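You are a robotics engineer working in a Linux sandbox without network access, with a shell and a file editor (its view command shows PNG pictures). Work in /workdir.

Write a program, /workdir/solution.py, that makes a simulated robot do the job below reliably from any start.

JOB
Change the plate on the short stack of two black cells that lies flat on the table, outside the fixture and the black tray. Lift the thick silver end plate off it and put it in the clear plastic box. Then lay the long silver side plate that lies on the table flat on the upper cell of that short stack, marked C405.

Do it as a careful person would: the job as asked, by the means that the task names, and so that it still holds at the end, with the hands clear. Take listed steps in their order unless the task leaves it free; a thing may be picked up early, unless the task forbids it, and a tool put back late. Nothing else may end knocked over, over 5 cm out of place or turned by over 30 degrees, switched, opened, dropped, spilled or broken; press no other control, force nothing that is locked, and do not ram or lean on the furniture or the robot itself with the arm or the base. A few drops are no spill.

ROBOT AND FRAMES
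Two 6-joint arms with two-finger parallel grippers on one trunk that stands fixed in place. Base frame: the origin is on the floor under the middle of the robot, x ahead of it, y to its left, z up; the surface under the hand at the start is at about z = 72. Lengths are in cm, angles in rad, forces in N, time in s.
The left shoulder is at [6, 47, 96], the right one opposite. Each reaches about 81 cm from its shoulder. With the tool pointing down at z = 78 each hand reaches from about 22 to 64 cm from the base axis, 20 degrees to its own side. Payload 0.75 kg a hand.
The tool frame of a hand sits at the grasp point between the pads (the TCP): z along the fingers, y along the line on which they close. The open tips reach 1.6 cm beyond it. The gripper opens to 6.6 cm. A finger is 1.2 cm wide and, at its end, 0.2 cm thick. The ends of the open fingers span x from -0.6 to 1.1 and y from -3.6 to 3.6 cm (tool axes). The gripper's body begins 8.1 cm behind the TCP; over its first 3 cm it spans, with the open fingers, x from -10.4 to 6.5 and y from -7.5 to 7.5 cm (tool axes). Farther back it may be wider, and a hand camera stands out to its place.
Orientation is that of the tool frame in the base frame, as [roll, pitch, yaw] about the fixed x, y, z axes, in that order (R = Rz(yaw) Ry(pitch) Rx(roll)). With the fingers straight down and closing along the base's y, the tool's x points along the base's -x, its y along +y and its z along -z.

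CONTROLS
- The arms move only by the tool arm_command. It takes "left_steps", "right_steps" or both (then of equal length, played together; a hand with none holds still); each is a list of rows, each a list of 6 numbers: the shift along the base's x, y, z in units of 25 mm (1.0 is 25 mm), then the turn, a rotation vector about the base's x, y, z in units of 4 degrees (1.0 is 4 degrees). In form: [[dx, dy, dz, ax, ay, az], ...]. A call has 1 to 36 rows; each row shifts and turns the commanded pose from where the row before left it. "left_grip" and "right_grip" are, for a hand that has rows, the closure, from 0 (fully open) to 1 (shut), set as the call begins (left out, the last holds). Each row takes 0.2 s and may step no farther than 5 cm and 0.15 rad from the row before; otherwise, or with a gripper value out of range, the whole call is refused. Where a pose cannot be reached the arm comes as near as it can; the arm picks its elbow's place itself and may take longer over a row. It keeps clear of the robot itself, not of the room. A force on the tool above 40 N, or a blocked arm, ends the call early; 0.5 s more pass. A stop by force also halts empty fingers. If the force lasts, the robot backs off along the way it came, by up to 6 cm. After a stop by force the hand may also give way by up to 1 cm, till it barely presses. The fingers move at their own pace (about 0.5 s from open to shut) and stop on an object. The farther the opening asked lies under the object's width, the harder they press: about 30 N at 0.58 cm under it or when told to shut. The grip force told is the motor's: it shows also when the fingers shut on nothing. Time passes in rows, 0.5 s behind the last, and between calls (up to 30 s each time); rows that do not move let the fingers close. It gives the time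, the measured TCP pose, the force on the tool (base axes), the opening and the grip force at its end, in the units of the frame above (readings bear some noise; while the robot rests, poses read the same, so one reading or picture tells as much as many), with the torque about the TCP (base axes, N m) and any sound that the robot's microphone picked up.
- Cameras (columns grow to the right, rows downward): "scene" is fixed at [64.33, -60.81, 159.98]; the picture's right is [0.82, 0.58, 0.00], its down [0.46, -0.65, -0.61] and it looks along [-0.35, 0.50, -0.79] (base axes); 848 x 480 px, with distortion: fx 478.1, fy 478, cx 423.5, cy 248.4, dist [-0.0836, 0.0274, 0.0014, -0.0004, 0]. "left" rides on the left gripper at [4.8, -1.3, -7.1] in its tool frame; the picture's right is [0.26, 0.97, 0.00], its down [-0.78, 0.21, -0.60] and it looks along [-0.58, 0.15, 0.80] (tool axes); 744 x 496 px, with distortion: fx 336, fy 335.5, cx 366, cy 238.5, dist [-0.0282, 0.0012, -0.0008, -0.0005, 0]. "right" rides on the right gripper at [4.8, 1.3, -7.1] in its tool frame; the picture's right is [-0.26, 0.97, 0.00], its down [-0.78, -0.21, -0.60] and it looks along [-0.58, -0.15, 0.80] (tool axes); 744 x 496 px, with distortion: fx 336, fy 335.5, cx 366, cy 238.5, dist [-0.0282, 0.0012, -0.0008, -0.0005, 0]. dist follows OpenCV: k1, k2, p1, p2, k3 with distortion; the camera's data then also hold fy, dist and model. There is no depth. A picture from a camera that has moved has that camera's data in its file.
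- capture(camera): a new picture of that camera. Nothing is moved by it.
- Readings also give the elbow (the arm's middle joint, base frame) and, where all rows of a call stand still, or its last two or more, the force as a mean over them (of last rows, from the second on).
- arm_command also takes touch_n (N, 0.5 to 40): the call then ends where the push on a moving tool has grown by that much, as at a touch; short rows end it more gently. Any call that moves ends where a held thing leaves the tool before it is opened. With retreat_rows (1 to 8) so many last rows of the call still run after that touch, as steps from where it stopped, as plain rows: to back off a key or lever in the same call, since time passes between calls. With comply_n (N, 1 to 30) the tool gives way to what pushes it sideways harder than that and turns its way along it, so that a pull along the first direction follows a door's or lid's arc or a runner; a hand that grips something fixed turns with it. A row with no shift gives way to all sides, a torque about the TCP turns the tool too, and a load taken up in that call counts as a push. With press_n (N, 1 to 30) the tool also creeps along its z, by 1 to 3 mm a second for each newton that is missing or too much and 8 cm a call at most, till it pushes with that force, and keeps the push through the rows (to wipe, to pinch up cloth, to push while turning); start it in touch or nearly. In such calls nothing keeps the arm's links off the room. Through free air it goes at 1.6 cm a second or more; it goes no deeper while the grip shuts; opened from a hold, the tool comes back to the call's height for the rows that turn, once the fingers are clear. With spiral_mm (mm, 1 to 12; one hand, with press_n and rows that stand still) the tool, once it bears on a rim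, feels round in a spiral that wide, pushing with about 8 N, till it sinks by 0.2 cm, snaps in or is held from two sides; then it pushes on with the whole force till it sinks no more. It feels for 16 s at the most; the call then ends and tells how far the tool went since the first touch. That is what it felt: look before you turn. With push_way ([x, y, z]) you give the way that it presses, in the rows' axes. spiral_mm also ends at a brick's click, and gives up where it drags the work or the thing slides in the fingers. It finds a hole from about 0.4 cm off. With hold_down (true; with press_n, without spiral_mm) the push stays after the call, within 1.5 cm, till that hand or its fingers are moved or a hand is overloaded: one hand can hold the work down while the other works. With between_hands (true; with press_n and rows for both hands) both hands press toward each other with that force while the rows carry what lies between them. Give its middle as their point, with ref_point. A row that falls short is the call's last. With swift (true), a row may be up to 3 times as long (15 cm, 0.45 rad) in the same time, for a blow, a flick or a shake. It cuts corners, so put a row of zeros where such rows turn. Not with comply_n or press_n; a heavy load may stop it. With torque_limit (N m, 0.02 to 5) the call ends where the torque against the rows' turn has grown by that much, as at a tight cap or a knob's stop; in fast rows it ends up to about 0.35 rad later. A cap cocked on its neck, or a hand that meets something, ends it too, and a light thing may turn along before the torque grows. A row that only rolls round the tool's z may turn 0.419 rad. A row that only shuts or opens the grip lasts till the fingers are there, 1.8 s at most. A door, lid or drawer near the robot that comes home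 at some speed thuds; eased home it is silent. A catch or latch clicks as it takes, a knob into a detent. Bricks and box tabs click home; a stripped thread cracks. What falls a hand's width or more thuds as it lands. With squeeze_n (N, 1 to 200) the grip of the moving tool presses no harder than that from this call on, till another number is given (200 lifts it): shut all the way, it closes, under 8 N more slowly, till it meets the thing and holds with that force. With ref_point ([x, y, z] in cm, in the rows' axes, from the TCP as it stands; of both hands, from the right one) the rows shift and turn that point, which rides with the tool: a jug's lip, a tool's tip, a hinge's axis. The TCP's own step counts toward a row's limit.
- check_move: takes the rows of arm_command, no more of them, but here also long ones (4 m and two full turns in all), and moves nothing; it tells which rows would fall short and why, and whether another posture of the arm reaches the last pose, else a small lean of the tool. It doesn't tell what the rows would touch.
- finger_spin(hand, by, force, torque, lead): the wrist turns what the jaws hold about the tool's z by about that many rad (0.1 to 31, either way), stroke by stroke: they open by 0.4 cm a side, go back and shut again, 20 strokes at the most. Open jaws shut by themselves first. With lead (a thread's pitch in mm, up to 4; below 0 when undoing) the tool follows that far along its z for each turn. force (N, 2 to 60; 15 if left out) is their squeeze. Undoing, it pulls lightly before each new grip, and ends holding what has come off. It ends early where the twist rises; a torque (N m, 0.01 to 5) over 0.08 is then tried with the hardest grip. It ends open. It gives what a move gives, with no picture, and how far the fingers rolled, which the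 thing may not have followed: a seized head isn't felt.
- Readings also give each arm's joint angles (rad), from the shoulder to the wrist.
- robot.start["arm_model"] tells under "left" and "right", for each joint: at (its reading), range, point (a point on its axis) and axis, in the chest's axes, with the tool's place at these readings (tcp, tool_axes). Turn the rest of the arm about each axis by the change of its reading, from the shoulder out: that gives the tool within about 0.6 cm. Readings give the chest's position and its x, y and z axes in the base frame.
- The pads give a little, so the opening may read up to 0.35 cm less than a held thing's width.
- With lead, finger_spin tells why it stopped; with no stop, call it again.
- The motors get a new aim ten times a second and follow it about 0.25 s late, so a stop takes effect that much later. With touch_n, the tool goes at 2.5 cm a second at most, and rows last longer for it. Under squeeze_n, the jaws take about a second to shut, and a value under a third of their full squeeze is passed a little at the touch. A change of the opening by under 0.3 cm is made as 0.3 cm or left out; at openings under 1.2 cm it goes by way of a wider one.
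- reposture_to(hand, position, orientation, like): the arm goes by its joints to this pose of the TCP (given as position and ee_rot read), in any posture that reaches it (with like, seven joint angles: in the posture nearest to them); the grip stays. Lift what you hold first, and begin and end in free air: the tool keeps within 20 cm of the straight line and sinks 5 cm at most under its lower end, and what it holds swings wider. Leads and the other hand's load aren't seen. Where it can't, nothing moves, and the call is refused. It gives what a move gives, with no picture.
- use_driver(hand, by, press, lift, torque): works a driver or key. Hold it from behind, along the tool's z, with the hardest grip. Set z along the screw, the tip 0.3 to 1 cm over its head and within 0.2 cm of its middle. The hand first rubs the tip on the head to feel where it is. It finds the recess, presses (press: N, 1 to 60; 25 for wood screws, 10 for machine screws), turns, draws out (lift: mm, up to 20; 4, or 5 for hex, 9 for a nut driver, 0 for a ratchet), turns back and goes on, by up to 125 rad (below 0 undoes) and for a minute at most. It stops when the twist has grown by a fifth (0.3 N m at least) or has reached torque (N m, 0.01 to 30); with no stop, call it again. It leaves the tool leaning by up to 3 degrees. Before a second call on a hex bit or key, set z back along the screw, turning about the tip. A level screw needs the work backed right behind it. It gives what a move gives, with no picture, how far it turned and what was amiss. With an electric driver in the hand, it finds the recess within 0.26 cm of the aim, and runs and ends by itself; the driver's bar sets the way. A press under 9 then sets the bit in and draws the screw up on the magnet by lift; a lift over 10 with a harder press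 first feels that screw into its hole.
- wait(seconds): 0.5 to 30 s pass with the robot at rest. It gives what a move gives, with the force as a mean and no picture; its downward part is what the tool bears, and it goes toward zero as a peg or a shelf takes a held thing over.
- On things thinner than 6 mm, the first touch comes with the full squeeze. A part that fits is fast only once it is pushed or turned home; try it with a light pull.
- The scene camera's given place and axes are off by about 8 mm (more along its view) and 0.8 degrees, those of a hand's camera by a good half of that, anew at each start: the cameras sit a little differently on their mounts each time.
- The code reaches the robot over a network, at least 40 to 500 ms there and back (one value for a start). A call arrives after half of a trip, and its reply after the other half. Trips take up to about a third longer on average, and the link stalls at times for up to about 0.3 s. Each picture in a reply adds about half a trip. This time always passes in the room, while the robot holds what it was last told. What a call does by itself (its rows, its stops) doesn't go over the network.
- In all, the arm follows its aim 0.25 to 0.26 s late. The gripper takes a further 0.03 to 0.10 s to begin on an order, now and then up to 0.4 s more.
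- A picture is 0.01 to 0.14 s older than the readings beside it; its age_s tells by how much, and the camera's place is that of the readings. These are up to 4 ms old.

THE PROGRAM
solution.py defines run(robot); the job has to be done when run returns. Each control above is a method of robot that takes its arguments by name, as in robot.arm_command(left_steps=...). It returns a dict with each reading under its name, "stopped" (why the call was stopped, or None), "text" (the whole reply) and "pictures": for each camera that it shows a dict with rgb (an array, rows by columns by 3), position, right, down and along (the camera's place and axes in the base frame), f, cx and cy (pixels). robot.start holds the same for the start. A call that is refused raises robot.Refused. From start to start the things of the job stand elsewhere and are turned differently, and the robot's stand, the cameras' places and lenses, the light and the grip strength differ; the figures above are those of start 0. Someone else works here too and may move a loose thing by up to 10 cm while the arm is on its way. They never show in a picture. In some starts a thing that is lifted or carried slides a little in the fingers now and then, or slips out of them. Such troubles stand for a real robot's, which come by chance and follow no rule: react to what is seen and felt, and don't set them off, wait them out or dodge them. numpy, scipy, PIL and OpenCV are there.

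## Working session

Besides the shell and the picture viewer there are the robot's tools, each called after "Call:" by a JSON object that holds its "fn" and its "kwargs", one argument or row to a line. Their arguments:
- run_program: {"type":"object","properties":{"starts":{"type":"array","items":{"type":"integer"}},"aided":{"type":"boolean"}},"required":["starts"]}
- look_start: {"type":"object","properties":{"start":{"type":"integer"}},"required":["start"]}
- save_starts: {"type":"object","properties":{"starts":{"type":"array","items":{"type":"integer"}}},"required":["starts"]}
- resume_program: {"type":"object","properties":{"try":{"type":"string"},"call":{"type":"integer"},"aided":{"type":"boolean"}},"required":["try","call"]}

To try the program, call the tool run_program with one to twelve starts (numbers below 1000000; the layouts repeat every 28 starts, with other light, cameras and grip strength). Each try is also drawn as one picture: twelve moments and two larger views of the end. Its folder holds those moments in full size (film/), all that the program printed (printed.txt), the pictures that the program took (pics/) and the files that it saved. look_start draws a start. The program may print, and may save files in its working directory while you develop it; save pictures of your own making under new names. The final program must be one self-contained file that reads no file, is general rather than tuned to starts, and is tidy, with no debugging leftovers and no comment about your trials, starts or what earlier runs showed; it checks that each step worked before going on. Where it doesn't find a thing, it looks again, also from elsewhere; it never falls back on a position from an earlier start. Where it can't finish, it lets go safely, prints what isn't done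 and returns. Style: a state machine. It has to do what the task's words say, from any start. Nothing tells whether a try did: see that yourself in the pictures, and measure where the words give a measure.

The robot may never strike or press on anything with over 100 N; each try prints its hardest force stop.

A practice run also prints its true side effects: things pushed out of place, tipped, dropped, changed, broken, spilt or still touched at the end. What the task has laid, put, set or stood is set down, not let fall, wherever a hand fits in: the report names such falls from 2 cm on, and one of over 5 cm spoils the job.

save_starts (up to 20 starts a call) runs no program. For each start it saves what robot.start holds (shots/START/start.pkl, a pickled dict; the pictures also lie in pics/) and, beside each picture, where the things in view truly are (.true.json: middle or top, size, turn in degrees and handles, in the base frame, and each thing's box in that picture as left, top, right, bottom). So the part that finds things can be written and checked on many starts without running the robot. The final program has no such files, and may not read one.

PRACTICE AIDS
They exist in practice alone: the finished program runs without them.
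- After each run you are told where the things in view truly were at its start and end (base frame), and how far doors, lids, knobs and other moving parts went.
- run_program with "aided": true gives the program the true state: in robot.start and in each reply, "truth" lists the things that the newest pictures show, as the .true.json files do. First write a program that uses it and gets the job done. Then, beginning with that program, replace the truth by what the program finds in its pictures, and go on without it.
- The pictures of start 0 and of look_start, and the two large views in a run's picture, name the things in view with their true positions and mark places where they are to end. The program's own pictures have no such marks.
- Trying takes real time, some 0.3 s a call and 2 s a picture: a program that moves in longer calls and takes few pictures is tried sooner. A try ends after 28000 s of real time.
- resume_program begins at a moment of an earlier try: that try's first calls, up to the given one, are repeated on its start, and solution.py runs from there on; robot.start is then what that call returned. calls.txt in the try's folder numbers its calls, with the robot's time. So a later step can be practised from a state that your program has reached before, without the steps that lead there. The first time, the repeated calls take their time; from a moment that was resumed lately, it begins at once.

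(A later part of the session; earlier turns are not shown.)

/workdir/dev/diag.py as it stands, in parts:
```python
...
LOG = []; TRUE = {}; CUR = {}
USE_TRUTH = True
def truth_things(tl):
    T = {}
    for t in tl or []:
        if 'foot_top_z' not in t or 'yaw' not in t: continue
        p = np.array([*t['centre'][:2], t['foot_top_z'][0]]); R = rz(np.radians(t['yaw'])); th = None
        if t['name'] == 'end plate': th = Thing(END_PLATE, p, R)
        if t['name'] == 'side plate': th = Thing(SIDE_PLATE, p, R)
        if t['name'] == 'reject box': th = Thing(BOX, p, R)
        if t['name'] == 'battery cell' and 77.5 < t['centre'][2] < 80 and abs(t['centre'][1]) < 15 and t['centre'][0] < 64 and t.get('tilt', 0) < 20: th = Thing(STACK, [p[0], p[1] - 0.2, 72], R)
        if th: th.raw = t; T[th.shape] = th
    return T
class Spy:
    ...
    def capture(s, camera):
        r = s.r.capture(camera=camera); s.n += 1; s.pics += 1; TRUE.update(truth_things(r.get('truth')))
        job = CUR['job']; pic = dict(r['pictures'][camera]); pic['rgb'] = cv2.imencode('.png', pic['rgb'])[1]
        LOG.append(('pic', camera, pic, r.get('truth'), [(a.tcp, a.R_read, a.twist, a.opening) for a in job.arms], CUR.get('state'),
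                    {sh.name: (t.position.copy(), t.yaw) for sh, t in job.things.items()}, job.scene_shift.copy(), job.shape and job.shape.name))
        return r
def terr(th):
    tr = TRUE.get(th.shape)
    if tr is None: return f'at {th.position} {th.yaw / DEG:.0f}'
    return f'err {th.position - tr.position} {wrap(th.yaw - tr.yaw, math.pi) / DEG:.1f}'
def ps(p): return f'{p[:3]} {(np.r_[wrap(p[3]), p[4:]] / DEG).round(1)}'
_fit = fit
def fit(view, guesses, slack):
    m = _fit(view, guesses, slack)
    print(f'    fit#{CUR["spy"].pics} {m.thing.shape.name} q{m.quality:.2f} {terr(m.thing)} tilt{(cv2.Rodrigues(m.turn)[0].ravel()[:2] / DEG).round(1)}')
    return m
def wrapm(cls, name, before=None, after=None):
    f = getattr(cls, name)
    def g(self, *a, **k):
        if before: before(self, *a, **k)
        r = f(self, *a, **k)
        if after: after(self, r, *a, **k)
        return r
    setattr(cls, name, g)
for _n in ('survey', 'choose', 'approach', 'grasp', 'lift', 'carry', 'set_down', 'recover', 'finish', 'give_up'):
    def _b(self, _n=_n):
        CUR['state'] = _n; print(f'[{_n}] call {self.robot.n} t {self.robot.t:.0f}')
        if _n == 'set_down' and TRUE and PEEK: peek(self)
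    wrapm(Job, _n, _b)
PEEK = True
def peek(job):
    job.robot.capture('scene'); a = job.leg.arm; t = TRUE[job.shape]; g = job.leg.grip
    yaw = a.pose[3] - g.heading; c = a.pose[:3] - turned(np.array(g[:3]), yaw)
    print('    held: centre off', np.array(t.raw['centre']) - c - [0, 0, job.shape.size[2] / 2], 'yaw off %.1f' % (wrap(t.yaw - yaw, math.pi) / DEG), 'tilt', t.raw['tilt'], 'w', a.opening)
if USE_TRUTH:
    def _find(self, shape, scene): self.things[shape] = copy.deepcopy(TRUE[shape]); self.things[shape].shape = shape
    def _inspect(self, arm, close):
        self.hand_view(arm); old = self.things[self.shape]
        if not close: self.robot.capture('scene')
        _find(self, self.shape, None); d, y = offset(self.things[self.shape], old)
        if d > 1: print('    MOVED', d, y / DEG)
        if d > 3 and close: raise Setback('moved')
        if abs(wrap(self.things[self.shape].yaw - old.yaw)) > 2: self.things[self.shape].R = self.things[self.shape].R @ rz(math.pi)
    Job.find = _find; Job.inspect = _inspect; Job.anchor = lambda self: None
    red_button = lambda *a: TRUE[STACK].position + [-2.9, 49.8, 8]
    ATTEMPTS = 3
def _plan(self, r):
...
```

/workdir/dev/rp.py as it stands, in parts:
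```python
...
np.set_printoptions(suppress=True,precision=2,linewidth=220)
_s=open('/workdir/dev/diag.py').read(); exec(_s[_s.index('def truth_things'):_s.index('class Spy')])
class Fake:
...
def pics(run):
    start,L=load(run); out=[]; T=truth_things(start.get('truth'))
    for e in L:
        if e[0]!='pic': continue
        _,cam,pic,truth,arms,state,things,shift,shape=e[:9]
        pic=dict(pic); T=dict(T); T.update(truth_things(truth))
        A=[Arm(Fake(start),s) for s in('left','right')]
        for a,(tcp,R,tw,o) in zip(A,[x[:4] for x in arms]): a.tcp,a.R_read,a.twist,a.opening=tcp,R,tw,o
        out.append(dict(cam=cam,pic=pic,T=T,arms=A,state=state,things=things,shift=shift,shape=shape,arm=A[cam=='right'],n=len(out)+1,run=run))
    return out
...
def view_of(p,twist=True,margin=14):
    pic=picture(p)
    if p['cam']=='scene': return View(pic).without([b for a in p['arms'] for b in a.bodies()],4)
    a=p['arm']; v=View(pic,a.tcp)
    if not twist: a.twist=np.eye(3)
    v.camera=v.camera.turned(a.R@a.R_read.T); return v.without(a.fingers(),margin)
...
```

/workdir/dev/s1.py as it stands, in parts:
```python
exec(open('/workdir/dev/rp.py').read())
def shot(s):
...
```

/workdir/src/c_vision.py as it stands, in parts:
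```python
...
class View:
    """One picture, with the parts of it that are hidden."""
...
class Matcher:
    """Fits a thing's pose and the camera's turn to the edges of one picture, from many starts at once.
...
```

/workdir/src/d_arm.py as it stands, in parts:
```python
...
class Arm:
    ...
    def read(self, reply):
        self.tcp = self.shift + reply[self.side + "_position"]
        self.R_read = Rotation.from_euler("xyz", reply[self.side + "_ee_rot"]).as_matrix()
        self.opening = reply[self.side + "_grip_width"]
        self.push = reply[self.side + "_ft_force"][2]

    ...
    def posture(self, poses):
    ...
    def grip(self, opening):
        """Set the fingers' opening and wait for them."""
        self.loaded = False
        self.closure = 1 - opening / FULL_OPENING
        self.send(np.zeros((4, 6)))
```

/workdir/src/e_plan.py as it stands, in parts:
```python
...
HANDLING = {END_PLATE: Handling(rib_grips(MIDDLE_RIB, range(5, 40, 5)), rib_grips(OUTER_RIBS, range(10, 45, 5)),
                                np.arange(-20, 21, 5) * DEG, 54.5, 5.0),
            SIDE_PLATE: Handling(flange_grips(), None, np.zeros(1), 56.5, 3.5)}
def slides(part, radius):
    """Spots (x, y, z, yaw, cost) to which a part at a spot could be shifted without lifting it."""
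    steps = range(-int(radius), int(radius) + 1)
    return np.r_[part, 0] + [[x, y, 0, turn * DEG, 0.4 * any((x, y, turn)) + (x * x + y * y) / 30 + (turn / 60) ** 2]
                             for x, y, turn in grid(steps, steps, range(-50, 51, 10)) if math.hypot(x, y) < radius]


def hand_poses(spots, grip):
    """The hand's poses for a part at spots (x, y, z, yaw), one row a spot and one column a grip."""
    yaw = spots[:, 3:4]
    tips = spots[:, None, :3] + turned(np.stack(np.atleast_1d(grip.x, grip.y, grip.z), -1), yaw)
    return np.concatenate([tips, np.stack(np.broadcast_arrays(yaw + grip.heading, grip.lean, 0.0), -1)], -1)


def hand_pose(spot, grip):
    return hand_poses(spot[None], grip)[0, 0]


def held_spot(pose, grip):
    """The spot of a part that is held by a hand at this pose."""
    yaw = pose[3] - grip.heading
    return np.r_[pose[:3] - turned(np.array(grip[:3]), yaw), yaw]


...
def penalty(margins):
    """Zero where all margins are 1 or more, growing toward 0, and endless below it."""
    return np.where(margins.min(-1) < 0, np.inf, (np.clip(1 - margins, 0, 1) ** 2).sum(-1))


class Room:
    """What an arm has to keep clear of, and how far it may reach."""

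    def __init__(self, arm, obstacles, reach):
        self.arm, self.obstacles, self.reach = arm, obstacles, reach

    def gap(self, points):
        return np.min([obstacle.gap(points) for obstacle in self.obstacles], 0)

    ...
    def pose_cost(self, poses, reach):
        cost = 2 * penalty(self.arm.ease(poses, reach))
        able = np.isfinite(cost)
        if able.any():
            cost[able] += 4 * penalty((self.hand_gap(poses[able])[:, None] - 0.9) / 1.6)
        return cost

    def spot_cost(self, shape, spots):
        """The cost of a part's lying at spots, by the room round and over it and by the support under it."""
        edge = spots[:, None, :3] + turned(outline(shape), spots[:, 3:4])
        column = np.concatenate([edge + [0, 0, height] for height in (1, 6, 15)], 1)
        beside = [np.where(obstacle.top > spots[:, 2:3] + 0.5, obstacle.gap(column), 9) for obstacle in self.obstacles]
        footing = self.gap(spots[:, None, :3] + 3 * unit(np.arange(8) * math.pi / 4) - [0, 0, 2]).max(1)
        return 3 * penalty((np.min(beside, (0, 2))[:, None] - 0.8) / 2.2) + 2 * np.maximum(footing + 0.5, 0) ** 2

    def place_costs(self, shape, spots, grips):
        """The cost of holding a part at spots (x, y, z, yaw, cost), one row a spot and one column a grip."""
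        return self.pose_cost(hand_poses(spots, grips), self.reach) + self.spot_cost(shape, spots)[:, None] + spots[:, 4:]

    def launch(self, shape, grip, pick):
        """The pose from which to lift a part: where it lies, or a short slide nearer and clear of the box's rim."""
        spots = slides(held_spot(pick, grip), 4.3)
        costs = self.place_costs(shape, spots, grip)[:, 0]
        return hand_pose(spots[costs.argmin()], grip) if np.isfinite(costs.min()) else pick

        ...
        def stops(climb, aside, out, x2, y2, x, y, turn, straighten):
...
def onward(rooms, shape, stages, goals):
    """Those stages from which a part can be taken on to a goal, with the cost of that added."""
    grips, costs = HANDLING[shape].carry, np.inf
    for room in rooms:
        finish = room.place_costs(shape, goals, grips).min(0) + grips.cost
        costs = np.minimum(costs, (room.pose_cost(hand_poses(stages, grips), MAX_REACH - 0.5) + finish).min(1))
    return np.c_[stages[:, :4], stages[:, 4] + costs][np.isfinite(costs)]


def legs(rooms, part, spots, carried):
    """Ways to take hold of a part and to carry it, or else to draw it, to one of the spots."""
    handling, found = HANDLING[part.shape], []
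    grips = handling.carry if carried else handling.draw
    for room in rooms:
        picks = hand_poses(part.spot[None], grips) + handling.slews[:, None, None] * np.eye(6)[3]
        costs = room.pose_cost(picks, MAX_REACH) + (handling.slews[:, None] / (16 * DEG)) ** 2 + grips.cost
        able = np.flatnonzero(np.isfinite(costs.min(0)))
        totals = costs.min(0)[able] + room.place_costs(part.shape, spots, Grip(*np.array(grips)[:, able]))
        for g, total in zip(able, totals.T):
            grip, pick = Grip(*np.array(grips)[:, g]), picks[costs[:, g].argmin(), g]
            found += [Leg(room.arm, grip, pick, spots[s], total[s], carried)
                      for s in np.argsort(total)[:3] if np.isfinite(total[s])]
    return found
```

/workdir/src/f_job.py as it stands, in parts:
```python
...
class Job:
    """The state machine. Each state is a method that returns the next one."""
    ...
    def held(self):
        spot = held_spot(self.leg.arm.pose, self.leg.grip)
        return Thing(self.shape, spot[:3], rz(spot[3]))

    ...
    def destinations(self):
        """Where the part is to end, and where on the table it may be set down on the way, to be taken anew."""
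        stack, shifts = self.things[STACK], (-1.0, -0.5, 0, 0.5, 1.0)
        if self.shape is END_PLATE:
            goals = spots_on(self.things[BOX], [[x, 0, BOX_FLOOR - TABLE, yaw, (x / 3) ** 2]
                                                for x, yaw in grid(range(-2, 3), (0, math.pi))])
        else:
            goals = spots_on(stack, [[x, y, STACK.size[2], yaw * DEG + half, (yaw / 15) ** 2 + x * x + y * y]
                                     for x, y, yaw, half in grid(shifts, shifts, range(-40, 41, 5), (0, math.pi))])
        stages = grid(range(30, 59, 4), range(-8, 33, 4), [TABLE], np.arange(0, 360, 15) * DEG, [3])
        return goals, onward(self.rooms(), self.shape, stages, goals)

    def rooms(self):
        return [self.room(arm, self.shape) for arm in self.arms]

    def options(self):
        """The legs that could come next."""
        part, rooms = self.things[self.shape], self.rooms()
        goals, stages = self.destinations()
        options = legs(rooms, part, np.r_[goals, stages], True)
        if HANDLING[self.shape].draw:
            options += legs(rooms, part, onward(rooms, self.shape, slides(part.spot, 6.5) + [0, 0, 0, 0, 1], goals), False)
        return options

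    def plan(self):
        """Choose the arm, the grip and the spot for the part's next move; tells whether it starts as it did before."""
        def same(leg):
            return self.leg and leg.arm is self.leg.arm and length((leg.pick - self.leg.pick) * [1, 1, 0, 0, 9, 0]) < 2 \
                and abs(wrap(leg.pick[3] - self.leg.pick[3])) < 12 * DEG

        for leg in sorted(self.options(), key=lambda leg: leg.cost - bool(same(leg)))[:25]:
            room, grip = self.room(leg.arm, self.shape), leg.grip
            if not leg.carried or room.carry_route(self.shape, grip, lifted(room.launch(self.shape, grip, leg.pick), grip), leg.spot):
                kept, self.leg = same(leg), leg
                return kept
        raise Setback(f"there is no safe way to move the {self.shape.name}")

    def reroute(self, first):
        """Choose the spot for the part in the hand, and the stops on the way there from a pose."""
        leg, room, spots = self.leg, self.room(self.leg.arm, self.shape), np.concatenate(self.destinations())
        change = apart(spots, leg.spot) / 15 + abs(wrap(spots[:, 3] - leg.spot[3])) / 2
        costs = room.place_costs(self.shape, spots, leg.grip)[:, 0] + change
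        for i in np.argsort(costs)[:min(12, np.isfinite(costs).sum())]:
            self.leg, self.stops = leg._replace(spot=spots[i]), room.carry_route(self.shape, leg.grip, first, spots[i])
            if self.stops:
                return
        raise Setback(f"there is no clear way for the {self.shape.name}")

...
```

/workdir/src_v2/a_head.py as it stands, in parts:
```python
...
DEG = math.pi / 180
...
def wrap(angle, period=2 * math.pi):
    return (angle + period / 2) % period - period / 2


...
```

```bash
cd /workdir; python3 - <<'EOF'
def sub(path,a,b):
    s=open(path).read(); assert s.count(a)==1,(path,a,s.count(a)); open(path,'w').write(s.replace(a,b))
def between(path,a,b,new):
    s=open(path).read(); i=s.index(a); j=s.index(b,i) if b else len(s); open(path,'w').write(s[:i]+new+s[j:])
E='src/e_plan.py'; F='src/f_job.py'; G='dev/diag.py'
between(F,"        goals, stages = self.destinations()\n","    def plan(",'''        spots = self.destinations()
        options = legs(rooms, part, spots, True)
        if HANDLING[self.shape].draw:
            options += legs(rooms, part, onward(rooms, self.shape, slides(part.spot, 6.5) + [0, 0, 0, 0, 1], spots), False)
        return options

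''')
sub(F,"return goals, onward(self.rooms(), self.shape, stages, goals)","return np.r_[goals, onward(self.rooms(), self.shape, stages, goals)]")
sub(F,"np.concatenate(self.destinations())","self.destinations()")
sub(E,'''        return self.pose_cost(hand_poses(spots, grips), self.reach) + self.spot_cost(shape, spots)[:, None] + spots[:, 4:]
''','''        return self.pose_cost(hand_poses(spots, grips), self.reach) + spots[:, 4:]
''')
sub(E,'''    def spot_cost(self, shape, spots):
        """The cost of a part's lying at spots, by the room round and over it and by the support under it."""''',
'''    def fitting(self, shape, spots):
        """Those spots (x, y, z, yaw, cost) that a part fits, with a cost for little room or poor support added."""''')
sub(E,'''        return 3 * penalty((np.min(beside, (0, 2))[:, None] - 0.8) / 2.2) + 2 * np.maximum(footing + 0.5, 0) ** 2

    def place_costs(self, shape, spots, grips):
        """The cost of holding a part at spots (x, y, z, yaw, cost), one row a spot and one column a grip."""''',
'''        return costlier(spots, 3 * penalty((np.min(beside, (0, 2))[:, None] - 0.8) / 2.2) + 2 * np.maximum(footing + 0.5, 0) ** 2)

    def place_costs(self, spots, grips):
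        """The cost of holding a part at spots, one row a spot and one column a grip."""''')
sub(E,'''class Room:''','''def costlier(spots, costs):
    """Spots with costs added to their own, less those that become endless."""
    return np.c_[spots[:, :4], spots[:, 4] + costs][np.isfinite(costs)]


class Room:''')
sub(E,'''        spots = slides(held_spot(pick, grip), 4.3)
        costs = self.place_costs(shape, spots, grip)[:, 0]
        return hand_pose(spots[costs.argmin()], grip) if np.isfinite(costs.min()) else pick''',
'''        spots = self.fitting(shape, slides(held_spot(pick, grip), 4.3))
        costs = self.place_costs(spots, grip)[:, 0]
        return hand_pose(spots[costs.argmin()], grip) if np.isfinite(costs).any() else pick''')
sub(E,'''    grips, costs = HANDLING[shape].carry, np.inf
''','''    grips, stages, costs = HANDLING[shape].carry, rooms[0].fitting(shape, stages), np.inf
''')
sub(E,"room.place_costs(shape, goals, grips).min(0) + grips.cost","room.place_costs(goals, grips).min(0, initial=np.inf) + grips.cost")
sub(E,"    return np.c_[stages[:, :4], stages[:, 4] + costs][np.isfinite(costs)]","    return costlier(stages, costs)")
sub(E,"room.place_costs(part.shape, spots, Grip","room.place_costs(spots, Grip")
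sub(F,"room.place_costs(self.shape, spots, leg.grip)","room.place_costs(spots, leg.grip)")
sub(F,"        return np.r_[goals, onward(self.rooms(), self.shape, stages, goals)]","""        rooms = self.rooms()
        goals = rooms[0].fitting(self.shape, goals)
        return np.r_[goals, onward(rooms, self.shape, stages, goals)]""")

between(G,"USE_TRUTH = True","def truth_things","")
sub(G,"[(a.tcp, a.R_read, a.twist, a.opening) for a in job.arms]","[(a.tcp, a.R_read, a.twist, a.opening, a.shift) for a in job.arms]")
sub(G,"job.scene_shift.copy(), job.shape and job.shape.name))","job.leg and tuple(job.leg.grip), job.shape and job.shape.name))")
between(G,"def terr(th):",None,'''def terr(th):
    tr = TRUE.get(th.shape)
    if tr is None: return f'at {th.position.round(1)} {th.yaw / DEG:.0f}'
    return f'err {(th.position - tr.position).round(1)} {wrap(th.yaw - tr.yaw, math.pi) / DEG:.0f}'
def ps(p): return f'{p[:3].round(1)} {(np.r_[wrap(p[3]), p[4:]] / DEG).round()}'
def wrapm(cls, name, before=None, after=None):
    f = getattr(cls, name)
    def g(self, *a, **k):
        if before: before(self, *a, **k)
        r = f(self, *a, **k)
        if after: after(self, r, *a, **k)
        return r
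    setattr(cls, name, g)
PEEK = True
for _n in ('survey', 'choose', 'approach', 'hover', 'grasp', 'draw', 'lift', 'carry', 'aim', 'set_down', 'recover', 'finish', 'give_up'):
    def _b(self, _n=_n):
        CUR['state'] = _n; print(f'[{_n}] call {self.robot.n} t {self.robot.t:.0f}')
        if PEEK and _n in ('lift', 'draw', 'aim'):
            a = self.leg.arm; self.robot.capture(a.side)
            if self.shape in TRUE: print('    held', terr(self.held()), 'tilt', TRUE[self.shape].raw['tilt'], 'w', a.opening)
    wrapm(Job, _n, _b)
_Mbest = Matcher.best
def _best(self, *a):
    m = _Mbest(self, *a); CUR.setdefault('q', []).append(m.quality); return m
Matcher.best = _best
def _match(self, m, view, shape, spread):
    print(f'    #{self.robot.pics} {shape.name}', f'q{m.quality:.2f} s{m.share:.2f} {terr(m.thing)}' if m else f'NONE q{max(CUR["q"]):.2f}'); CUR['q'] = []
wrapm(Job, 'match', lambda *a: CUR.update(q=[]), _match)
def _plan(self, r):
    l = self.leg; pl = hand_pose(l.spot, l.grip)
    if not r: print(f'    plan {l.arm.side} c{l.cost:.1f} {"carry" if l.carried else "draw"} grip {np.array(l.grip[:2]).round(1)} pick {ps(l.pick)} place {ps(pl)} reach {l.arm.posture(np.array([l.pick, pl])).reach.round(1)}')
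wrapm(Job, 'plan', None, _plan)
wrapm(Job, 'reroute', None, lambda self, r, f: print('    route', [ps(s) for s in self.stops[-1:]], len(self.stops), 'from', ps(f), 'R %.1f' % self.leg.arm.posture(f).reach))
wrapm(Arm, 'correct', None, lambda self, r, *a: print('    shift', self.shift.round(1), 'twist', (cv2.Rodrigues(self.twist)[0].ravel() / DEG).round(1)))
wrapm(Job, 'check_load', lambda *a: CUR.update(q=[]), lambda self, r, s: print('    load q%.2f' % CUR['q'][-1], terr(self.held())))
def _low(self, r, pose):
    e = self.pose - pose; e[3] = wrap(e[3]); print(f'    lowered: off {e[:3].round(1)} {(e[3:] / DEG).round(1)}')
wrapm(Arm, 'lower', None, _low)
wrapm(Arm, 'grip', None, lambda self, r, o: o == 0 and print('    shut', self.opening))
import io, contextlib
def run(robot):
    spy = CUR['spy'] = Spy(robot); job = CUR['job'] = Job(spy); t0 = time.process_time(); out = io.StringIO()
    with contextlib.redirect_stdout(out):
        try: job.run()
        except Exception: print('CRASH', traceback.format_exc())
    open('diag.txt', 'w').write(out.getvalue())
    print('\\n'.join(l[:110] for l in out.getvalue().split('\\n') if l.startswith(('Setback', 'Done', 'Not', 'CRASH', '   STOP', '   SOUND')))[-700:])
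    print('calls', spy.n, 'pics', spy.pics, 't', spy.t, 'cpu %.0f' % (time.process_time() - t0), 'legs', out.getvalue().count('[grasp]'))
    pickle.dump((robot.start['arm_model'], {k: v for k, v in robot.start.items() if k not in ('pictures',)}, LOG), open('log.pkl', 'wb'))
''')
R='dev/rp.py'
sub(R,"for a,(tcp,R,tw,o) in zip(A,[x[:4] for x in arms]): a.tcp,a.R_read,a.twist,a.opening=tcp,R,tw,o",
"for a,x in zip(A,arms): a.tcp,a.R_read,a.twist,a.opening=x[:4]; a.shift=x[4] if len(x)>4 else np.zeros(3); a.shoulder=a.shoulder+a.shift")
sub(R,"v=View(pic,a.tcp)\n","v=View(pic,a.tcp); v.camera.position+=a.shift\n")
sub(R,"shift=shift,","grip=shift,")
EOF
python3 dev/p1.py end_plate 1 2 3 4 5 6 24 25 && ./build.sh
```

```text
 1 [58. -3.] | r c5.3 g(4.7,-5.6) l30 sw-15 sl(-7,-0,-25) h75>50 s[-4.2 -2.   9. ] gap[2.1 3.1] r[54.6 48.6 48.6] z82 | r c0.4 g(-0.5,0.0) l30 sw0 sl(-1,0,-10) h50>172 b[0.  0.  0.4] gap[3.  2.4] r[54.4 53.5 45.2] z95 1.0s
 2 [58. -3.] | l c9.6 g(-8.3,-1.9) l40 sw-10 sl(-5,2,-30) h-10>-40 s[-4.2  2.   9. ] gap[2.8 3.5] r[55.4 52.5 52.5] z82 | r c2.4 g(-0.6,0.0) l35 sw0 sl(-2,0,-10) h50>-180 b[-2.   0.   0.4] gap[2.9 2.2] r[55.5 54.1 51.2] z95 0.7s
 3 [58.  2.] | l c7.7 g(-4.5,-5.6) l35 sw10 sl(-6,1,40) h-80>-40 s[-3.2  2.   9. ] gap[2.9 2.9] r[54.7 49.5 49.5] z82 | l c3.5 g(0.6,0.0) l35 sw0 sl(-2,0,10) h-40>-90 s[-24.   2.   0.] gap[2.9 2.9] r[54.2 53.  42.9] z92 | r c0.0 g(-0.2,0.0) l20 sw0 sl(0,0,0) h90>0 b[0.  0.  0.4] gap[2.9 2.6] r[52.8 52.8 41. ] z95 2.2s
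 4 [53. -3.] | l c4.3 g(-8.3,-2.2) l35 sw-5 sl(-4,2,-15) h-5>-20 s[-3.2  2.   9. ] gap[2.9 3.5] r[53.9 49.1 49.1] z82 | r c0.7 g(-0.5,0.0) l30 sw-5 sl(-2,0,-30) h65>-180 b[0.  0.  0.4] gap[3.  2.4] r[54.8 53.1 47.2] z95 0.9s
 5 [58. -3.] | r c6.2 g(-0.9,-5.6) l40 sw-15 sl(-5,-1,-25) h75>50 s[-3.2 -2.   9. ] gap[2.8 2.6] r[55.2 51.5 51.5] z82 | r c1.5 g(-0.6,0.0) l35 sw0 sl(0,0,0) h50>-89 b[ 0.  -2.   0.4] gap[2.5 2.2] r[53.7 53.7 41.3] z95 1.4s
 6 [58. -8.] | r c8.8 g(-6.0,-5.6) l40 sw-15 sl(-4,3,-5) h75>70 s[-4.2  2.   9. ] gap[2.8 2.9] r[55.3 54.1 54.1] z82 | r c1.4 g(-0.5,0.0) l30 sw-5 sl(-1,0,-40) h65>-180 b[0.  0.  0.4] gap[3.  2.4] r[54.6 53.3 49.7] z95 0.8s
24 [58. -3.] | l c9.0 g(-8.3,-1.9) l40 sw-10 sl(-5,1,-20) h-10>-30 s[-4.2  1.   9. ] gap[2.8 3.1] r[55.4 51.9 51.9] z82 | r c3.8 g(-0.6,0.0) l35 sw-5 sl(-1,-1,-20) h55>105 s[-24.   3.   0.] gap[2.9 2.9] r[55.1 53.5 48. ] z85 | r c0.0 g(-0.0,0.0) l10 sw0 sl(0,0,0) h105>9 b[0.  0.  0.4] gap[3.2 2.7] r[52.8 52.8 39.3] z95 3.2s
25 [58.  2.] | l c7.3 g(-8.3,-2.2) l35 sw0 sl(-6,2,20) h0>20 s[-4.2  2.   9. ] gap[2.9 2.9] r[54.4 51.3 51.3] z82 | l c3.6 g(0.6,0.0) l35 sw5 sl(-1,0,20) h-65>0 s[-24.  -2.   0.] gap[2.9 2.9] r[54.4 52.7 50.3] z87 | r c0.0 g(0.0,0.0) l10 sw0 sl(-1,-1,10) h0>175 b[0.  0.  0.4] gap[3.2 2.7] r[53.4 51.6 47.7] z95 1.9s
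1323 solution.py
```

Call:
{"fn": "run_program", "kwargs": {
  "starts": [0,1,2],
  "aided": true
}}

```text
start 0: the program ran to its end; ended at 400 s after 180 calls; force stops 0; side effects: none; picture: runs/013_start0/film.png
truly, at the start (base frame, cm): end plate middle [54.7, -8.0, 82.0], turned -90.0 degrees; reject box middle [38.0, -30.0, 80.1], turned 0.0 degrees; side plate middle [34.0, 21.1, 72.8], turned 88.0 degrees; battery cell middle [53.0, -7.8, 78.7], turned 0.0 degrees; battery cell middle [53.0, -7.8, 74.2], turned 0.0 degrees
truly, at the end (base frame, cm): end plate middle [38.5, -30.1, 73.4], turned -2.0 degrees; reject box middle [38.0, -30.0, 80.1], turned 0.0 degrees; side plate middle [53.2, -8.4, 81.8], turned -173.0 degrees; battery cell middle [53.0, -7.8, 78.7], turned 0.0 degrees
truly, parts that move: tall yellow clamp slides from 0 (shut) to 20 (open) mm: 0 at the start, 0 to 0 on the way, 0 at the end; short yellow clamp slides from 0 (shut) to 20 (open) mm: 0 at the start, 0 to 0 on the way, 0 at the end; near black pusher slides from 0 (shut) to 20 (open) mm: 0 at the start, 0 to 0 on the way, 0 at the end; red stop button slides from 0 (shut) to 8 (open) mm: 0 at the start, 0 to 0 on the way, 0 at the end; rear clamp switch turns from 0 (shut) to 90 (open) degrees: 0 at the start, 0 to 0 on the way, 0 at the end; front clamp switch turns from 0 (shut) to 90 (open) degrees: 0 at the start, 0 to 0 on the way, 0 at the end; side clamp switch turns from 0 (shut) to 90 (open) degrees: 0 at the start, 0 to 0 on the way, 0 at the end; blue reset button slides from 0 (shut) to 4 (open) mm: -0 at the start, -0 to -0 on the way, -0 at the end
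Setback: the side plate isn't under the hand.
Setback: there is no safe way to move the side plate.
Setback: there is no safe way to move the side plate.
Setback: there is no safe way to move the side plate.
Setback: there is no safe way to move the side plate.
Setback: there is no safe way to move the side plate.
Setback: there is no safe way to move the side plate.
Setback: there is no safe way to move the side plate.
Setback: there is no safe way to move the side plate.
Setback: there is no safe way to move the side plate.
Not done: the side plate isn't laid on the stack.
calls 180 pics 44 t 373.5 cpu 114 legs 4

start 1: the program ran to its end; ended at 674 s after 274 calls; force stops 3, the hardest at 40 N; side effects: none; picture: runs/013_start1/film.png
truly, at the start (base frame, cm): end plate middle [59.8, -3.0, 82.0], turned -90.0 degrees; reject box middle [38.5, -29.2, 80.1], turned -8.0 degrees; side plate middle [50.8, 22.9, 72.8], turned 130.0 degrees; battery cell middle [58.0, -2.8, 78.7], turned 0.0 degrees; battery cell middle [58.0, -2.8, 74.2], turned 0.0 degrees
truly, at the end (base frame, cm): end plate middle [42.8, -6.5, 78.4], turned -138.0 degrees; reject box middle [38.5, -29.3, 80.1], turned -8.0 degrees; side plate middle [50.8, 22.9, 72.8], turned 130.0 degrees; battery cell middle [58.0, -2.8, 78.7], turned 0.0 degrees; battery cell middle [58.0, -2.8, 74.2], turned 0.0 degrees
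truly, parts that move: red stop button slides from 0 (shut) to 8 (open) mm: 0 at the start, 0 to 0 on the way, 0 at the end; rear clamp switch turns from 0 (shut) to 90 (open) degrees: 0 at the start, 0 to 0 on the way, 0 at the end; front clamp switch turns from 0 (shut) to 90 (open) degrees: 0 at the start, 0 to 0 on the way, 0 at the end; side clamp switch turns from 0 (shut) to 90 (open) degrees: 0 at the start, 0 to 0 on the way, 0 at the end; tall yellow clamp slides from 0 (shut) to 20 (open) mm: 0 at the start, 0 to 0 on the way, 0 at the end; short yellow clamp slides from 0 (shut) to 20 (open) mm: 0 at the start, 0 to 0 on the way, 0 at the end; near black pusher slides from 0 (shut) to 20 (open) mm: 0 at the start, 0 to 0 on the way, 0 at the end
 limit at 40 N (the reading
   STOP 83 stopped in row 5 (right hand): the force on the tool passed its limit at 40 N (the reading
Setback: the right arm was stopped: stopped in row 5 (right hand): the force on the tool passed its limit at 4
Setback: the end plate can't be approached.
Setback: the end plate can't be approached.
Setback: the end plate can't be approached.
Setback: the end plate can't be approached.
Setback: there is no safe way to move the end plate.
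Setback: the end plate isn't where it was.
Setback: there is no safe way to move the end plate.
Setback: the end plate isn't where it was.
Not done: the end plate isn't in the box.
Not done: the side plate isn't laid on the stack.
calls 274 pics 86 t 671.4 cpu 211 legs 3

start 2: the program ran to its end; ended at 46 s after 19 calls; force stops 0; side effects: none; picture: runs/013_start2/film.png
truly, at the start (base frame, cm): end plate middle [59.8, -3.0, 82.0], turned -90.0 degrees; reject box middle [43.0, -25.0, 80.1], turned 0.0 degrees; side plate middle [49.6, 14.7, 72.8], turned 21.0 degrees; battery cell middle [58.0, -2.8, 78.7], turned 0.0 degrees; battery cell middle [58.0, -2.8, 74.2], turned 0.0 degrees
truly, at the end (base frame, cm): end plate middle [59.8, -3.0, 82.0], turned -90.0 degrees; reject box middle [43.0, -25.0, 80.1], turned 0.0 degrees; side plate middle [49.6, 14.7, 72.8], turned 21.0 degrees; battery cell middle [58.0, -2.8, 78.7], turned 0.0 degrees
truly, parts that move: blue reset button slides from 0 (shut) to 4 (open) mm: -0 at the start, -0 to -0 on the way, -0 at the end; console power switch turns from 0 (shut) to 90 (open) degrees: 90 at the start, 90 to 90 on the way, 90 at the end; red stop button slides from 0 (shut) to 8 (open) mm: 0 at the start, 0 to 0 on the way, 0 at the end; rear clamp switch turns from 0 (shut) to 90 (open) degrees: 0 at the start, 0 to 0 on the way, 0 at the end; front clamp switch turns from 0 (shut) to 90 (open) degrees: 0 at the start, 0 to 0 on the way, 0 at the end; side clamp switch turns from 0 (shut) to 90 (open) degrees: 0 at the start, 0 to 0 on the way, 0 at the end
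Setback: there is no safe way to move the end plate.
Setback: there is no safe way to move the end plate.
Setback: there is no safe way to move the end plate.
Setback: there is no safe way to move the end plate.
Setback: there is no safe way to move the end plate.
Setback: there is no safe way to move the end plate.
Setback: there is no safe way to move the end plate.
Setback: there is no safe way to move the end plate.
Setback: there is no safe way to move the end plate.
Setback: there is no safe way to move the end plate.
Not done: the end plate isn't in the box.
Not done: the side plate isn't laid on the stack.
calls 19 pics 11 t 23.0 cpu 28 legs 0
```

```bash
cd /workdir; awk '/Setback: there is no safe/{n++} n<1' runs/013_start0/diag.txt | cut -c1-150; echo ==========; head -22 runs/013_start2/diag.txt | cut -c1-150
```

```text
[survey] call 0 t 0
    #1 end plate q0.58 s1.00 err [ 0.7 -1.4 -0.3] 0
    #1 stack q0.66 s0.71 err [ 0.7 -1.2 -0.3] 1
    #1 box q0.60 s0.94 err [ 0.9 -1.7  0.5] -0
    #1 side plate q0.56 s1.00 err [ 0.8 -1.2 -0.2] -0
[choose] call 5 t 11
    plan right c3.0 carry grip [0.5 0. ] pick [55.4 -9.1 81.5] [80. 30.  0.] place [ 39.3 -31.5  72.9] [-0. 30.  0.] reach [55.6 28.2]
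[approach] call 5 t 11
    #2 end plate q0.55 s0.79 err [ 0.7 -1.6  0.1] 0
    #3 end plate q0.47 s0.82 err [-0.6 -0.3  0.3] -1
    shift [ 1.5 -1.4 -0.3] twist [-0.1 -1.5 -1.3]
[hover] call 9 t 19
    #4 end plate q0.50 s0.50 err [ 1.2 -2.2 -0.2] 1
    shift [ 1.1 -0.7 -0.1] twist [ 1.  -0.1 -0.8]
[grasp] call 12 t 29
    lowered: off [0.1 0.2 0.1] [ 0.1  0.5 -0.2]
    shut 0.59
[lift] call 22 t 47
    held err [ 1.1 -1.4  0. ] 0 tilt 0 w 0.59
    route ['[ 38.3 -31.5  76.9] [180.  30.   0.]'] 3 from [52.7 -6.9 83. ] [60. 30.  0.] R 52.4
[carry] call 25 t 53
[aim] call 28 t 62
    held err [ 1.8 -0.7  0.5] -0 tilt 2 w 0.59
    shift [-0.2 -1.4 -0.1] twist [ 1.  -0.1 -0.8]
    load q0.46 err [ 0.5 -1.3  0.5] 4
    #7 stack q0.69 s0.84 err [ 0.6 -1.  -0.8] 1
    #7 box q0.60 s0.68 err [ 1.  -1.7  0.6] 0
    route ['[ 38.3 -31.5  76.9] [176.  30.   0.]'] 2 from [ 37.1 -32.4  94.9] [180.  31.   0.] R 48.1
[set_down] call 30 t 62
    lowered: off [0.2 0.1 0.1] [ 0.5 -0.5 -0.6]
[survey] call 40 t 81
    #8 end plate q0.46 s1.00 err [ 0.9 -1.3 -0.2] -0
    #8 stack q0.70 s1.00 err [ 0.7 -1.2 -0.4] 1
    #8 box q0.59 s1.00 err [ 0.9 -1.7  0.6] 0
    #8 side plate q0.56 s1.00 err [ 0.8 -1.2 -0.2] -0
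[choose] call 43 t 88
    plan left c3.6 carry grip [ 0.4 -5.3] pick [40.2 19.9 72.2] [88.  0.  0.] place [29.  10.2 72.2] [-75.   0.   0.] reach [43.2 44.3]
[approach] call 43 t 88
    #9 side plate q0.56 s1.00 err [ 0.8 -1.3 -0.1] -0
    #10 side plate q0.63 s1.00 err [-0.   0.2  0. ] 0
    shift [ 0.7 -1.5 -0. ] twist [-0.1  2.2  0.7]
[hover] call 47 t 101
    #11 side plate q0.66 s0.50 err [ 0.6 -1.7 -0.4] -1
    shift [ 1.  -1.1  0.3] twist [ 1.   2.4 -0.3]
[grasp] call 51 t 112
    lowered: off [ 0.1 -0.1  0.4] [-0.  -0.3 -0.4]
    shut 0.16
[lift] call 59 t 126
    held err [ 1.  -1.4  0.4] -0 tilt 0 w 0.16
    route ['[29.  10.2 76.6] [-75.   0.   0.]'] 3 from [40.3 19.8 74.2] [88.  0.  0.] R 42.6
[carry] call 61 t 130
[aim] call 64 t 141
    held err [ 1.2 -0.4  1.3] 0 tilt 3 w 0.16
    shift [ 0.8 -2.6  0.3] twist [ 1.   2.4 -0.3]
    load q0.59 err [ 1.  -1.9  1.3] 0
    #14 stack q0.69 s1.00 err [ 0.7 -1.3 -0.2] 1
    #14 box q0.60 s1.00 err [ 1.  -1.7  0.6] 0
    route ['[29.  10.2 76.6] [-75.   0.   0.]'] 2 from [26.9 10.7 87.7] [-75.  -4.  -2.] R 42.8
[set_down] call 66 t 141
    lowered: off [ 0.2 -0.4  0.5] [0.  1.1 0.1]
[survey] call 76 t 159
    #15 end plate q0.46 s1.00 err [ 0.9 -1.4 -0.2] -0
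    #15 stack q0.65 s1.00 err [ 0.8 -1.2 -0.6] 0
    #15 box q0.59 s1.00 err [ 0.9 -1.7  0.6] 0
    #15 side plate q0.68 s0.98 err [ 0.9 -1.6  0.3] -0
[choose] call 79 t 165
    plan right c0.7 carry grip [-0.4 -5.3] pick [28.9 11.9 72.2] [106.  45.   0.] place [53.8 -4.3 81.2] [ 5. 45.  0.] reach [54.3 54.1]
[approach] call 79 t 165
    #16 side plate q0.66 s0.79 err [ 0.9 -1.6  0.3] -0
    #17 side plate q0.62 s0.88 err [-0.4 -2.1  0.2] -0
    shift [ 1.  -0.7 -0.2] twist [ 1.6  0.  -1. ]
[hover] call 83 t 174
    #18 side plate NONE q0.17
Setback: the side plate isn't under the hand.
[recover] call 86 t 184
[survey] call 86 t 184
    #19 end plate q0.46 s1.00 err [ 0.9 -1.4 -0.1] -0
    #19 stack q0.66 s1.00 err [ 0.8 -1.2 -0.4] 0
    #19 box q0.60 s1.00 err [ 0.9 -1.7  0.6] 0
    #19 side plate q0.72 s0.85 err [ 1.  -2.   0.7] -0
[choose] call 91 t 197
    plan left c2.4 carry grip [ 1.6 -5.3] pick [47.3 17.4 72.2] [-74.  45.   0.] place [53.2 -3.4 81.2] [-10.  45.   0.] reach [39.1 55.4]
[approach] call 91 t 197
    #20 side plate q0.72 s0.85 err [ 1.  -2.1  0.9] -0
    #21 side plate q0.66 s0.87 err [ 1.1 -2.  -0. ] 0
    shift [ 0.7 -1.8  0.3] twist [ 0.7 -1.8  0.4]
[hover] call 95 t 206
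    #22 side plate q0.59 s1.00 err [ 21.2 -35.1   7.7] 13
    shift [ 0.7 -1.8  1.6] twist [ 5.2 -8.1 -4.2]
==========
[survey] call 0 t 0
    #1 end plate q0.55 s1.00 err [ 1.5 -1.1 -0.9] 1
    #1 stack q0.70 s0.71 err [ 1.8 -1.1 -0.7] 1
    #1 box q0.44 s0.94 err [3.  1.3 1.6] 2
    #1 side plate q0.63 s0.85 err [ 1.3 -1.1 -0.6] 1
[choose] call 8 t 17
Setback: there is no safe way to move the end plate.
[recover] call 8 t 17
[survey] call 8 t 17
    #3 end plate q0.55 s1.00 err [ 1.5 -0.9 -0.7] 1
    #3 stack q0.70 s0.71 err [ 1.7 -1.1 -0.7] 1
    #3 box q0.44 s0.94 err [2.9 1.1 1.5] 2
    #3 side plate q0.63 s0.85 err [ 1.3 -1.1 -0.6] 1
[choose] call 11 t 23
Setback: there is no safe way to move the end plate.
[recover] call 11 t 23
[survey] call 11 t 23
    #4 end plate q0.55 s1.00 err [ 1.5 -0.9 -0.7] 1
    #4 stack q0.70 s0.71 err [ 1.8 -1.1 -0.7] 1
    #4 box q0.44 s0.94 err [2.9 1.  1.4] 2
    #4 side plate q0.62 s0.85 err [ 1.3 -1.1 -0.6] 1
[choose] call 12 t 23
```

```bash
cd /workdir; head -120 runs/013_start1/diag.txt | cut -c1-150
```

```text
[survey] call 0 t 0
    #1 end plate q0.46 s1.00 err [ 0.5 -0.1 -0.3] -0
    #1 stack q0.52 s0.59 err [ 0.7 -0.1 -0.3] -1
    #1 box q0.63 s1.00 err [0.3 0.1 0.9] -1
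    #1 side plate q0.68 s1.00 err [ 0.6 -0.   0. ] 0
[choose] call 8 t 20
    plan right c5.3 draw grip [-4.7  5.6] pick [54.7 -7.8 81.5] [80. 30.  0.] place [47.  -5.1 81.5] [50. 30.  0.] reach [55.5 48.8]
[approach] call 8 t 20
    #3 end plate q0.46 s1.00 err [ 0.5 -0.1 -0.2] -0
    #4 end plate q0.56 s0.84 err [-0.5 -0.1  0.3] -1
    shift [ 1.  -0.1 -0.3] twist [-1.8  1.2  0.3]
[hover] call 14 t 34
    #5 end plate q0.60 s0.67 err [ 0.6 -0.1 -0. ] -0
    shift [ 0.9 -0.1 -0.3] twist [-1.7  1.   0.4]
[grasp] call 17 t 44
    lowered: off [ 0.3  0.1 -0.2] [ 0.2  0.6 -0.6]
    shut 0.6
[draw] call 26 t 61
    held err [ 0.8 -0.1 -0.2] -2 tilt 0 w 0.6
[survey] call 31 t 71
    #7 end plate q0.46 s1.00 err [ 0.4 -0.1 -0.3] -0
    #7 stack q0.54 s0.65 err [ 0.6 -0.1 -0.2] -0
    #7 box q0.63 s1.00 err [0.3 0.1 0.9] -1
    #7 side plate q0.68 s1.00 err [ 0.6 -0.   0.1] 0
[choose] call 34 t 78
    plan right c0.3 carry grip [0.5 0. ] pick [55.8 -5.6 81.5] [49. 30.  0.] place [ 39.3 -29.4  72.9] [-9. 30.  0.] reach [54.1 30.1]
[approach] call 34 t 78
    #8 end plate q0.45 s0.85 err [ 0.5 -0.1 -0.5] -0
    #9 end plate q0.54 s0.89 err [0.6 1.  0.6] -1
    shift [ 0.8 -1.2 -0.9] twist [-1.9 -1.1 -0.3]
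[hover] call 38 t 88
    #10 end plate q0.51 s0.46 err [-0.1 -1.1 -0.2] 2
    shift [ 1.3 -0.2 -0.7] twist [0.3 2.4 0.5]
[grasp] call 41 t 98
    lowered: off [ 0.4  0.3 -0.2] [ 0.3  1.1 -0.2]
    shut 0.56
[lift] call 53 t 120
    held err [ 1.1  0.1 -0.3] -0 tilt 0 w 0.56
    route ['[ 39.3 -29.4  76.9] [-9. 30.  0.]'] 3 from [54.3 -5.4 83. ] [39. 30.  0.] R 52.5
   STOP 56 stopped in row 5 (right hand): the held thing left the tool; the commanded pose is now the
Setback: the part slipped out of the fingers.
[recover] call 56 t 126
[survey] call 59 t 132
    #12 end plate q0.45 s1.00 err [ 0.4 -0.  -0.4] -0
    #12 stack q0.55 s0.64 err [ 0.4 -0.   0.7] -0
    #12 box q0.63 s1.00 err [0.3 0.1 0.9] -1
    #12 side plate q0.68 s1.00 err [ 0.6 -0.   0.1] 0
[choose] call 62 t 138
    plan right c0.1 carry grip [0.2 0. ] pick [52.3 -5.9 81.5] [39. 20.  0.] place [ 38.6 -29.3  72.9] [171.  20.   0.] reach [54.1 42.1]
[approach] call 62 t 138
    #13 end plate q0.49 s0.60 err [ 0.5 -0.  -1. ] -0
    #14 end plate q0.56 s0.92 err [ 0.8  0.3 -0.3] -1
    shift [ 1.1 -0.5 -0.4] twist [-0.4  2.2 -0.2]
[hover] call 66 t 148
    #15 end plate q0.52 s0.50 err [0.4 0.  0.3] -0
    shift [ 1.1 -0.5 -0.7] twist [ 0.7  1.5 -0.4]
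[grasp] call 69 t 158
    lowered: off [ 0.2  0.1 -0.5] [-0.3  0.5 -0.1]
    shut 0.56
[lift] call 79 t 176
    held err [ 0.6 -0.1 -0.5] 1 tilt 0 w 0.56
    route ['[ 38.4 -29.3  76.9] [171.  25.   0.]'] 4 from [52.7 -5.8 83. ] [39. 25.  0.] R 53.5
   STOP 81 stopped in row 7 (right hand): the force on the tool passed its limit at 40 N (the reading
   STOP 82 stopped in row 5 (right hand): the force on the tool passed its limit at 40 N (the reading
   STOP 83 stopped in row 5 (right hand): the force on the tool passed its limit at 40 N (the reading
Setback: the right arm was stopped: stopped in row 5 (right hand): the force on the tool passed its limit at 40 N (the readings are from after the sto
[recover] call 83 t 183
    lowered: off [0.2 0.4 6.3] [0.1 1.6 0. ]
[survey] call 89 t 194
    #17 end plate NONE q0.38
    #18 end plate q0.51 s0.67 err [-3.3 -1.9  2.4] 1
    shift [ 1.1 -0.5 -3.2] twist [-1.6 12.3 -0.8]
    #18 end plate q0.39 s0.87 err [ 0.2 -0.6 -0.8] -2
    #18 stack q0.47 s1.00 err [ 0.8 -0.1 -0.8] -0
    #18 box q0.63 s1.00 err [0.3 0.1 0.9] -1
    #18 side plate q0.68 s1.00 err [ 0.6 -0.   0.1] 0
[choose] call 95 t 208
    plan right c0.2 carry grip [0.1 0. ] pick [43.2 -6.9 72.5] [35. 15.  0.] place [ 38.7 -29.3  72.9] [171.  15.   0.] reach [46.1 43.3]
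[approach] call 95 t 208
    #19 end plate q0.42 s0.40 err [ 0.1 -0.5 -2.2] -3
    #20 end plate q0.54 s0.84 err [-5.4  0.8  0.6] -2
    shift [ 1.1 -0.5 -3.8] twist [-5.6 17.3 -0.1]
    plan right c0.0 carry grip [0. 0.] pick [37.4 -5.6 72.5] [40. 10.  0.] place [ 38.9 -29.3  72.9] [-9. 10.  0.] reach [44.1 31.9]
    #21 end plate q0.41 s0.54 err [ 0.2 -0.5  0.5] -1
    plan right c0.3 carry grip [0. 0.] pick [43.  -7.  72.5] [36. 10.  0.] place [ 38.9 -29.3  72.9] [-9. 10.  0.] reach [46.4 31.9]
    #22 end plate q0.42 s0.40 err [ 0.1 -0.5 -1.9] -2
    #23 end plate q0.55 s0.77 err [-5.8  0.9  0.1] -3
    shift [ 1.1 -0.5 -3.9] twist [-6.3 17.6 -0. ]
    plan right c0.0 carry grip [0. 0.] pick [37.  -5.6 72.5] [39. 10.  0.] place [ 38.9 -29.3  72.9] [-9. 10.  0.] reach [44. 32.]
    #24 end plate q0.42 s0.55 err [ 0.2 -0.5  0.3] -1
    plan right c0.3 carry grip [0.1 0. ] pick [43.1 -6.9 72.5] [36. 15.  0.] place [ 38.9 -29.3  72.9] [-9. 15.  0.] reach [44.9 31.1]
Setback: the end plate can't be approached.
[recover] call 110 t 244
[survey] call 110 t 244
    #25 end plate q0.39 s0.87 err [ 0.3 -0.6 -0.7] -3
    #25 stack q0.47 s1.00 err [ 0.8 -0.1 -0.9] -0
    #25 box q0.64 s1.00 err [0.3 0.1 0.9] -1
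    #25 side plate q0.68 s1.00 err [ 0.6 -0.   0.1] 0
[choose] call 113 t 252
    plan right c0.2 carry grip [0.1 0. ] pick [43.2 -6.9 72.5] [34. 15.  0.] place [ 38.9 -29.3  72.9] [-9. 15.  0.] reach [45.1 31.1]
[approach] call 113 t 252
    #26 end plate NONE q0.40
    #27 end plate q0.55 s0.74 err [-5.6  0.8  0. ] -4
    shift [ 1.1 -0.5 -3.9] twist [-6.1 18.5 -0.1]
    plan right c0.0 carry grip [0. 0.] pick [37.2 -5.6 72.5] [38. 10.  0.] place [ 38.8 -29.3  72.9] [-9. 10.  0.] reach [43.9 31.8]
    #28 end plate q0.42 s0.53 err [ 0.1 -0.5  0.7] -1
    plan right c0.3 carry grip [0. 0.] pick [43.  -7.  72.5] [36. 10.  0.] place [ 38.8 -29.3  72.9] [-9. 10.  0.] reach [46.1 31.8]
    #29 end plate q0.41 s0.40 err [ 0.1 -0.4 -1.8] -2
    #30 end plate q0.53 s0.74 err [-5.7  1.   0.2] -3
    shift [ 1.1 -0.5 -4.1] twist [-6.5 16.8  0. ]
    plan right c0.0 carry grip [0. 0.] pick [37.1 -5.4 72.5] [39. 10.  0.] place [ 38.8 -29.3  72.9] [-9. 10.  0.] reach [44.4 32.2]
    #31 end plate q0.42 s0.54 err [ 0.2 -0.5  0.2] -1
    plan right c0.2 carry grip [0.1 0. ] pick [43.1 -6.9 72.5] [36. 15.  0.] place [ 38.9 -29.3  72.9] [-9. 15.  0.] reach [45.1 31.2]
Setback: the end plate can't be approached.
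[recover] call 127 t 284
[survey] call 127 t 284
    #32 end plate q0.38 s0.87 err [ 0.3 -0.6 -0.9] -3
    #32 stack q0.47 s1.00 err [ 0.7 -0.1 -0.6] -0
    #32 box q0.64 s1.00 err [0.3 0.1 0.9] -1
    #32 side plate q0.68 s1.00 err [ 0.6 -0.   0.1] 0
```

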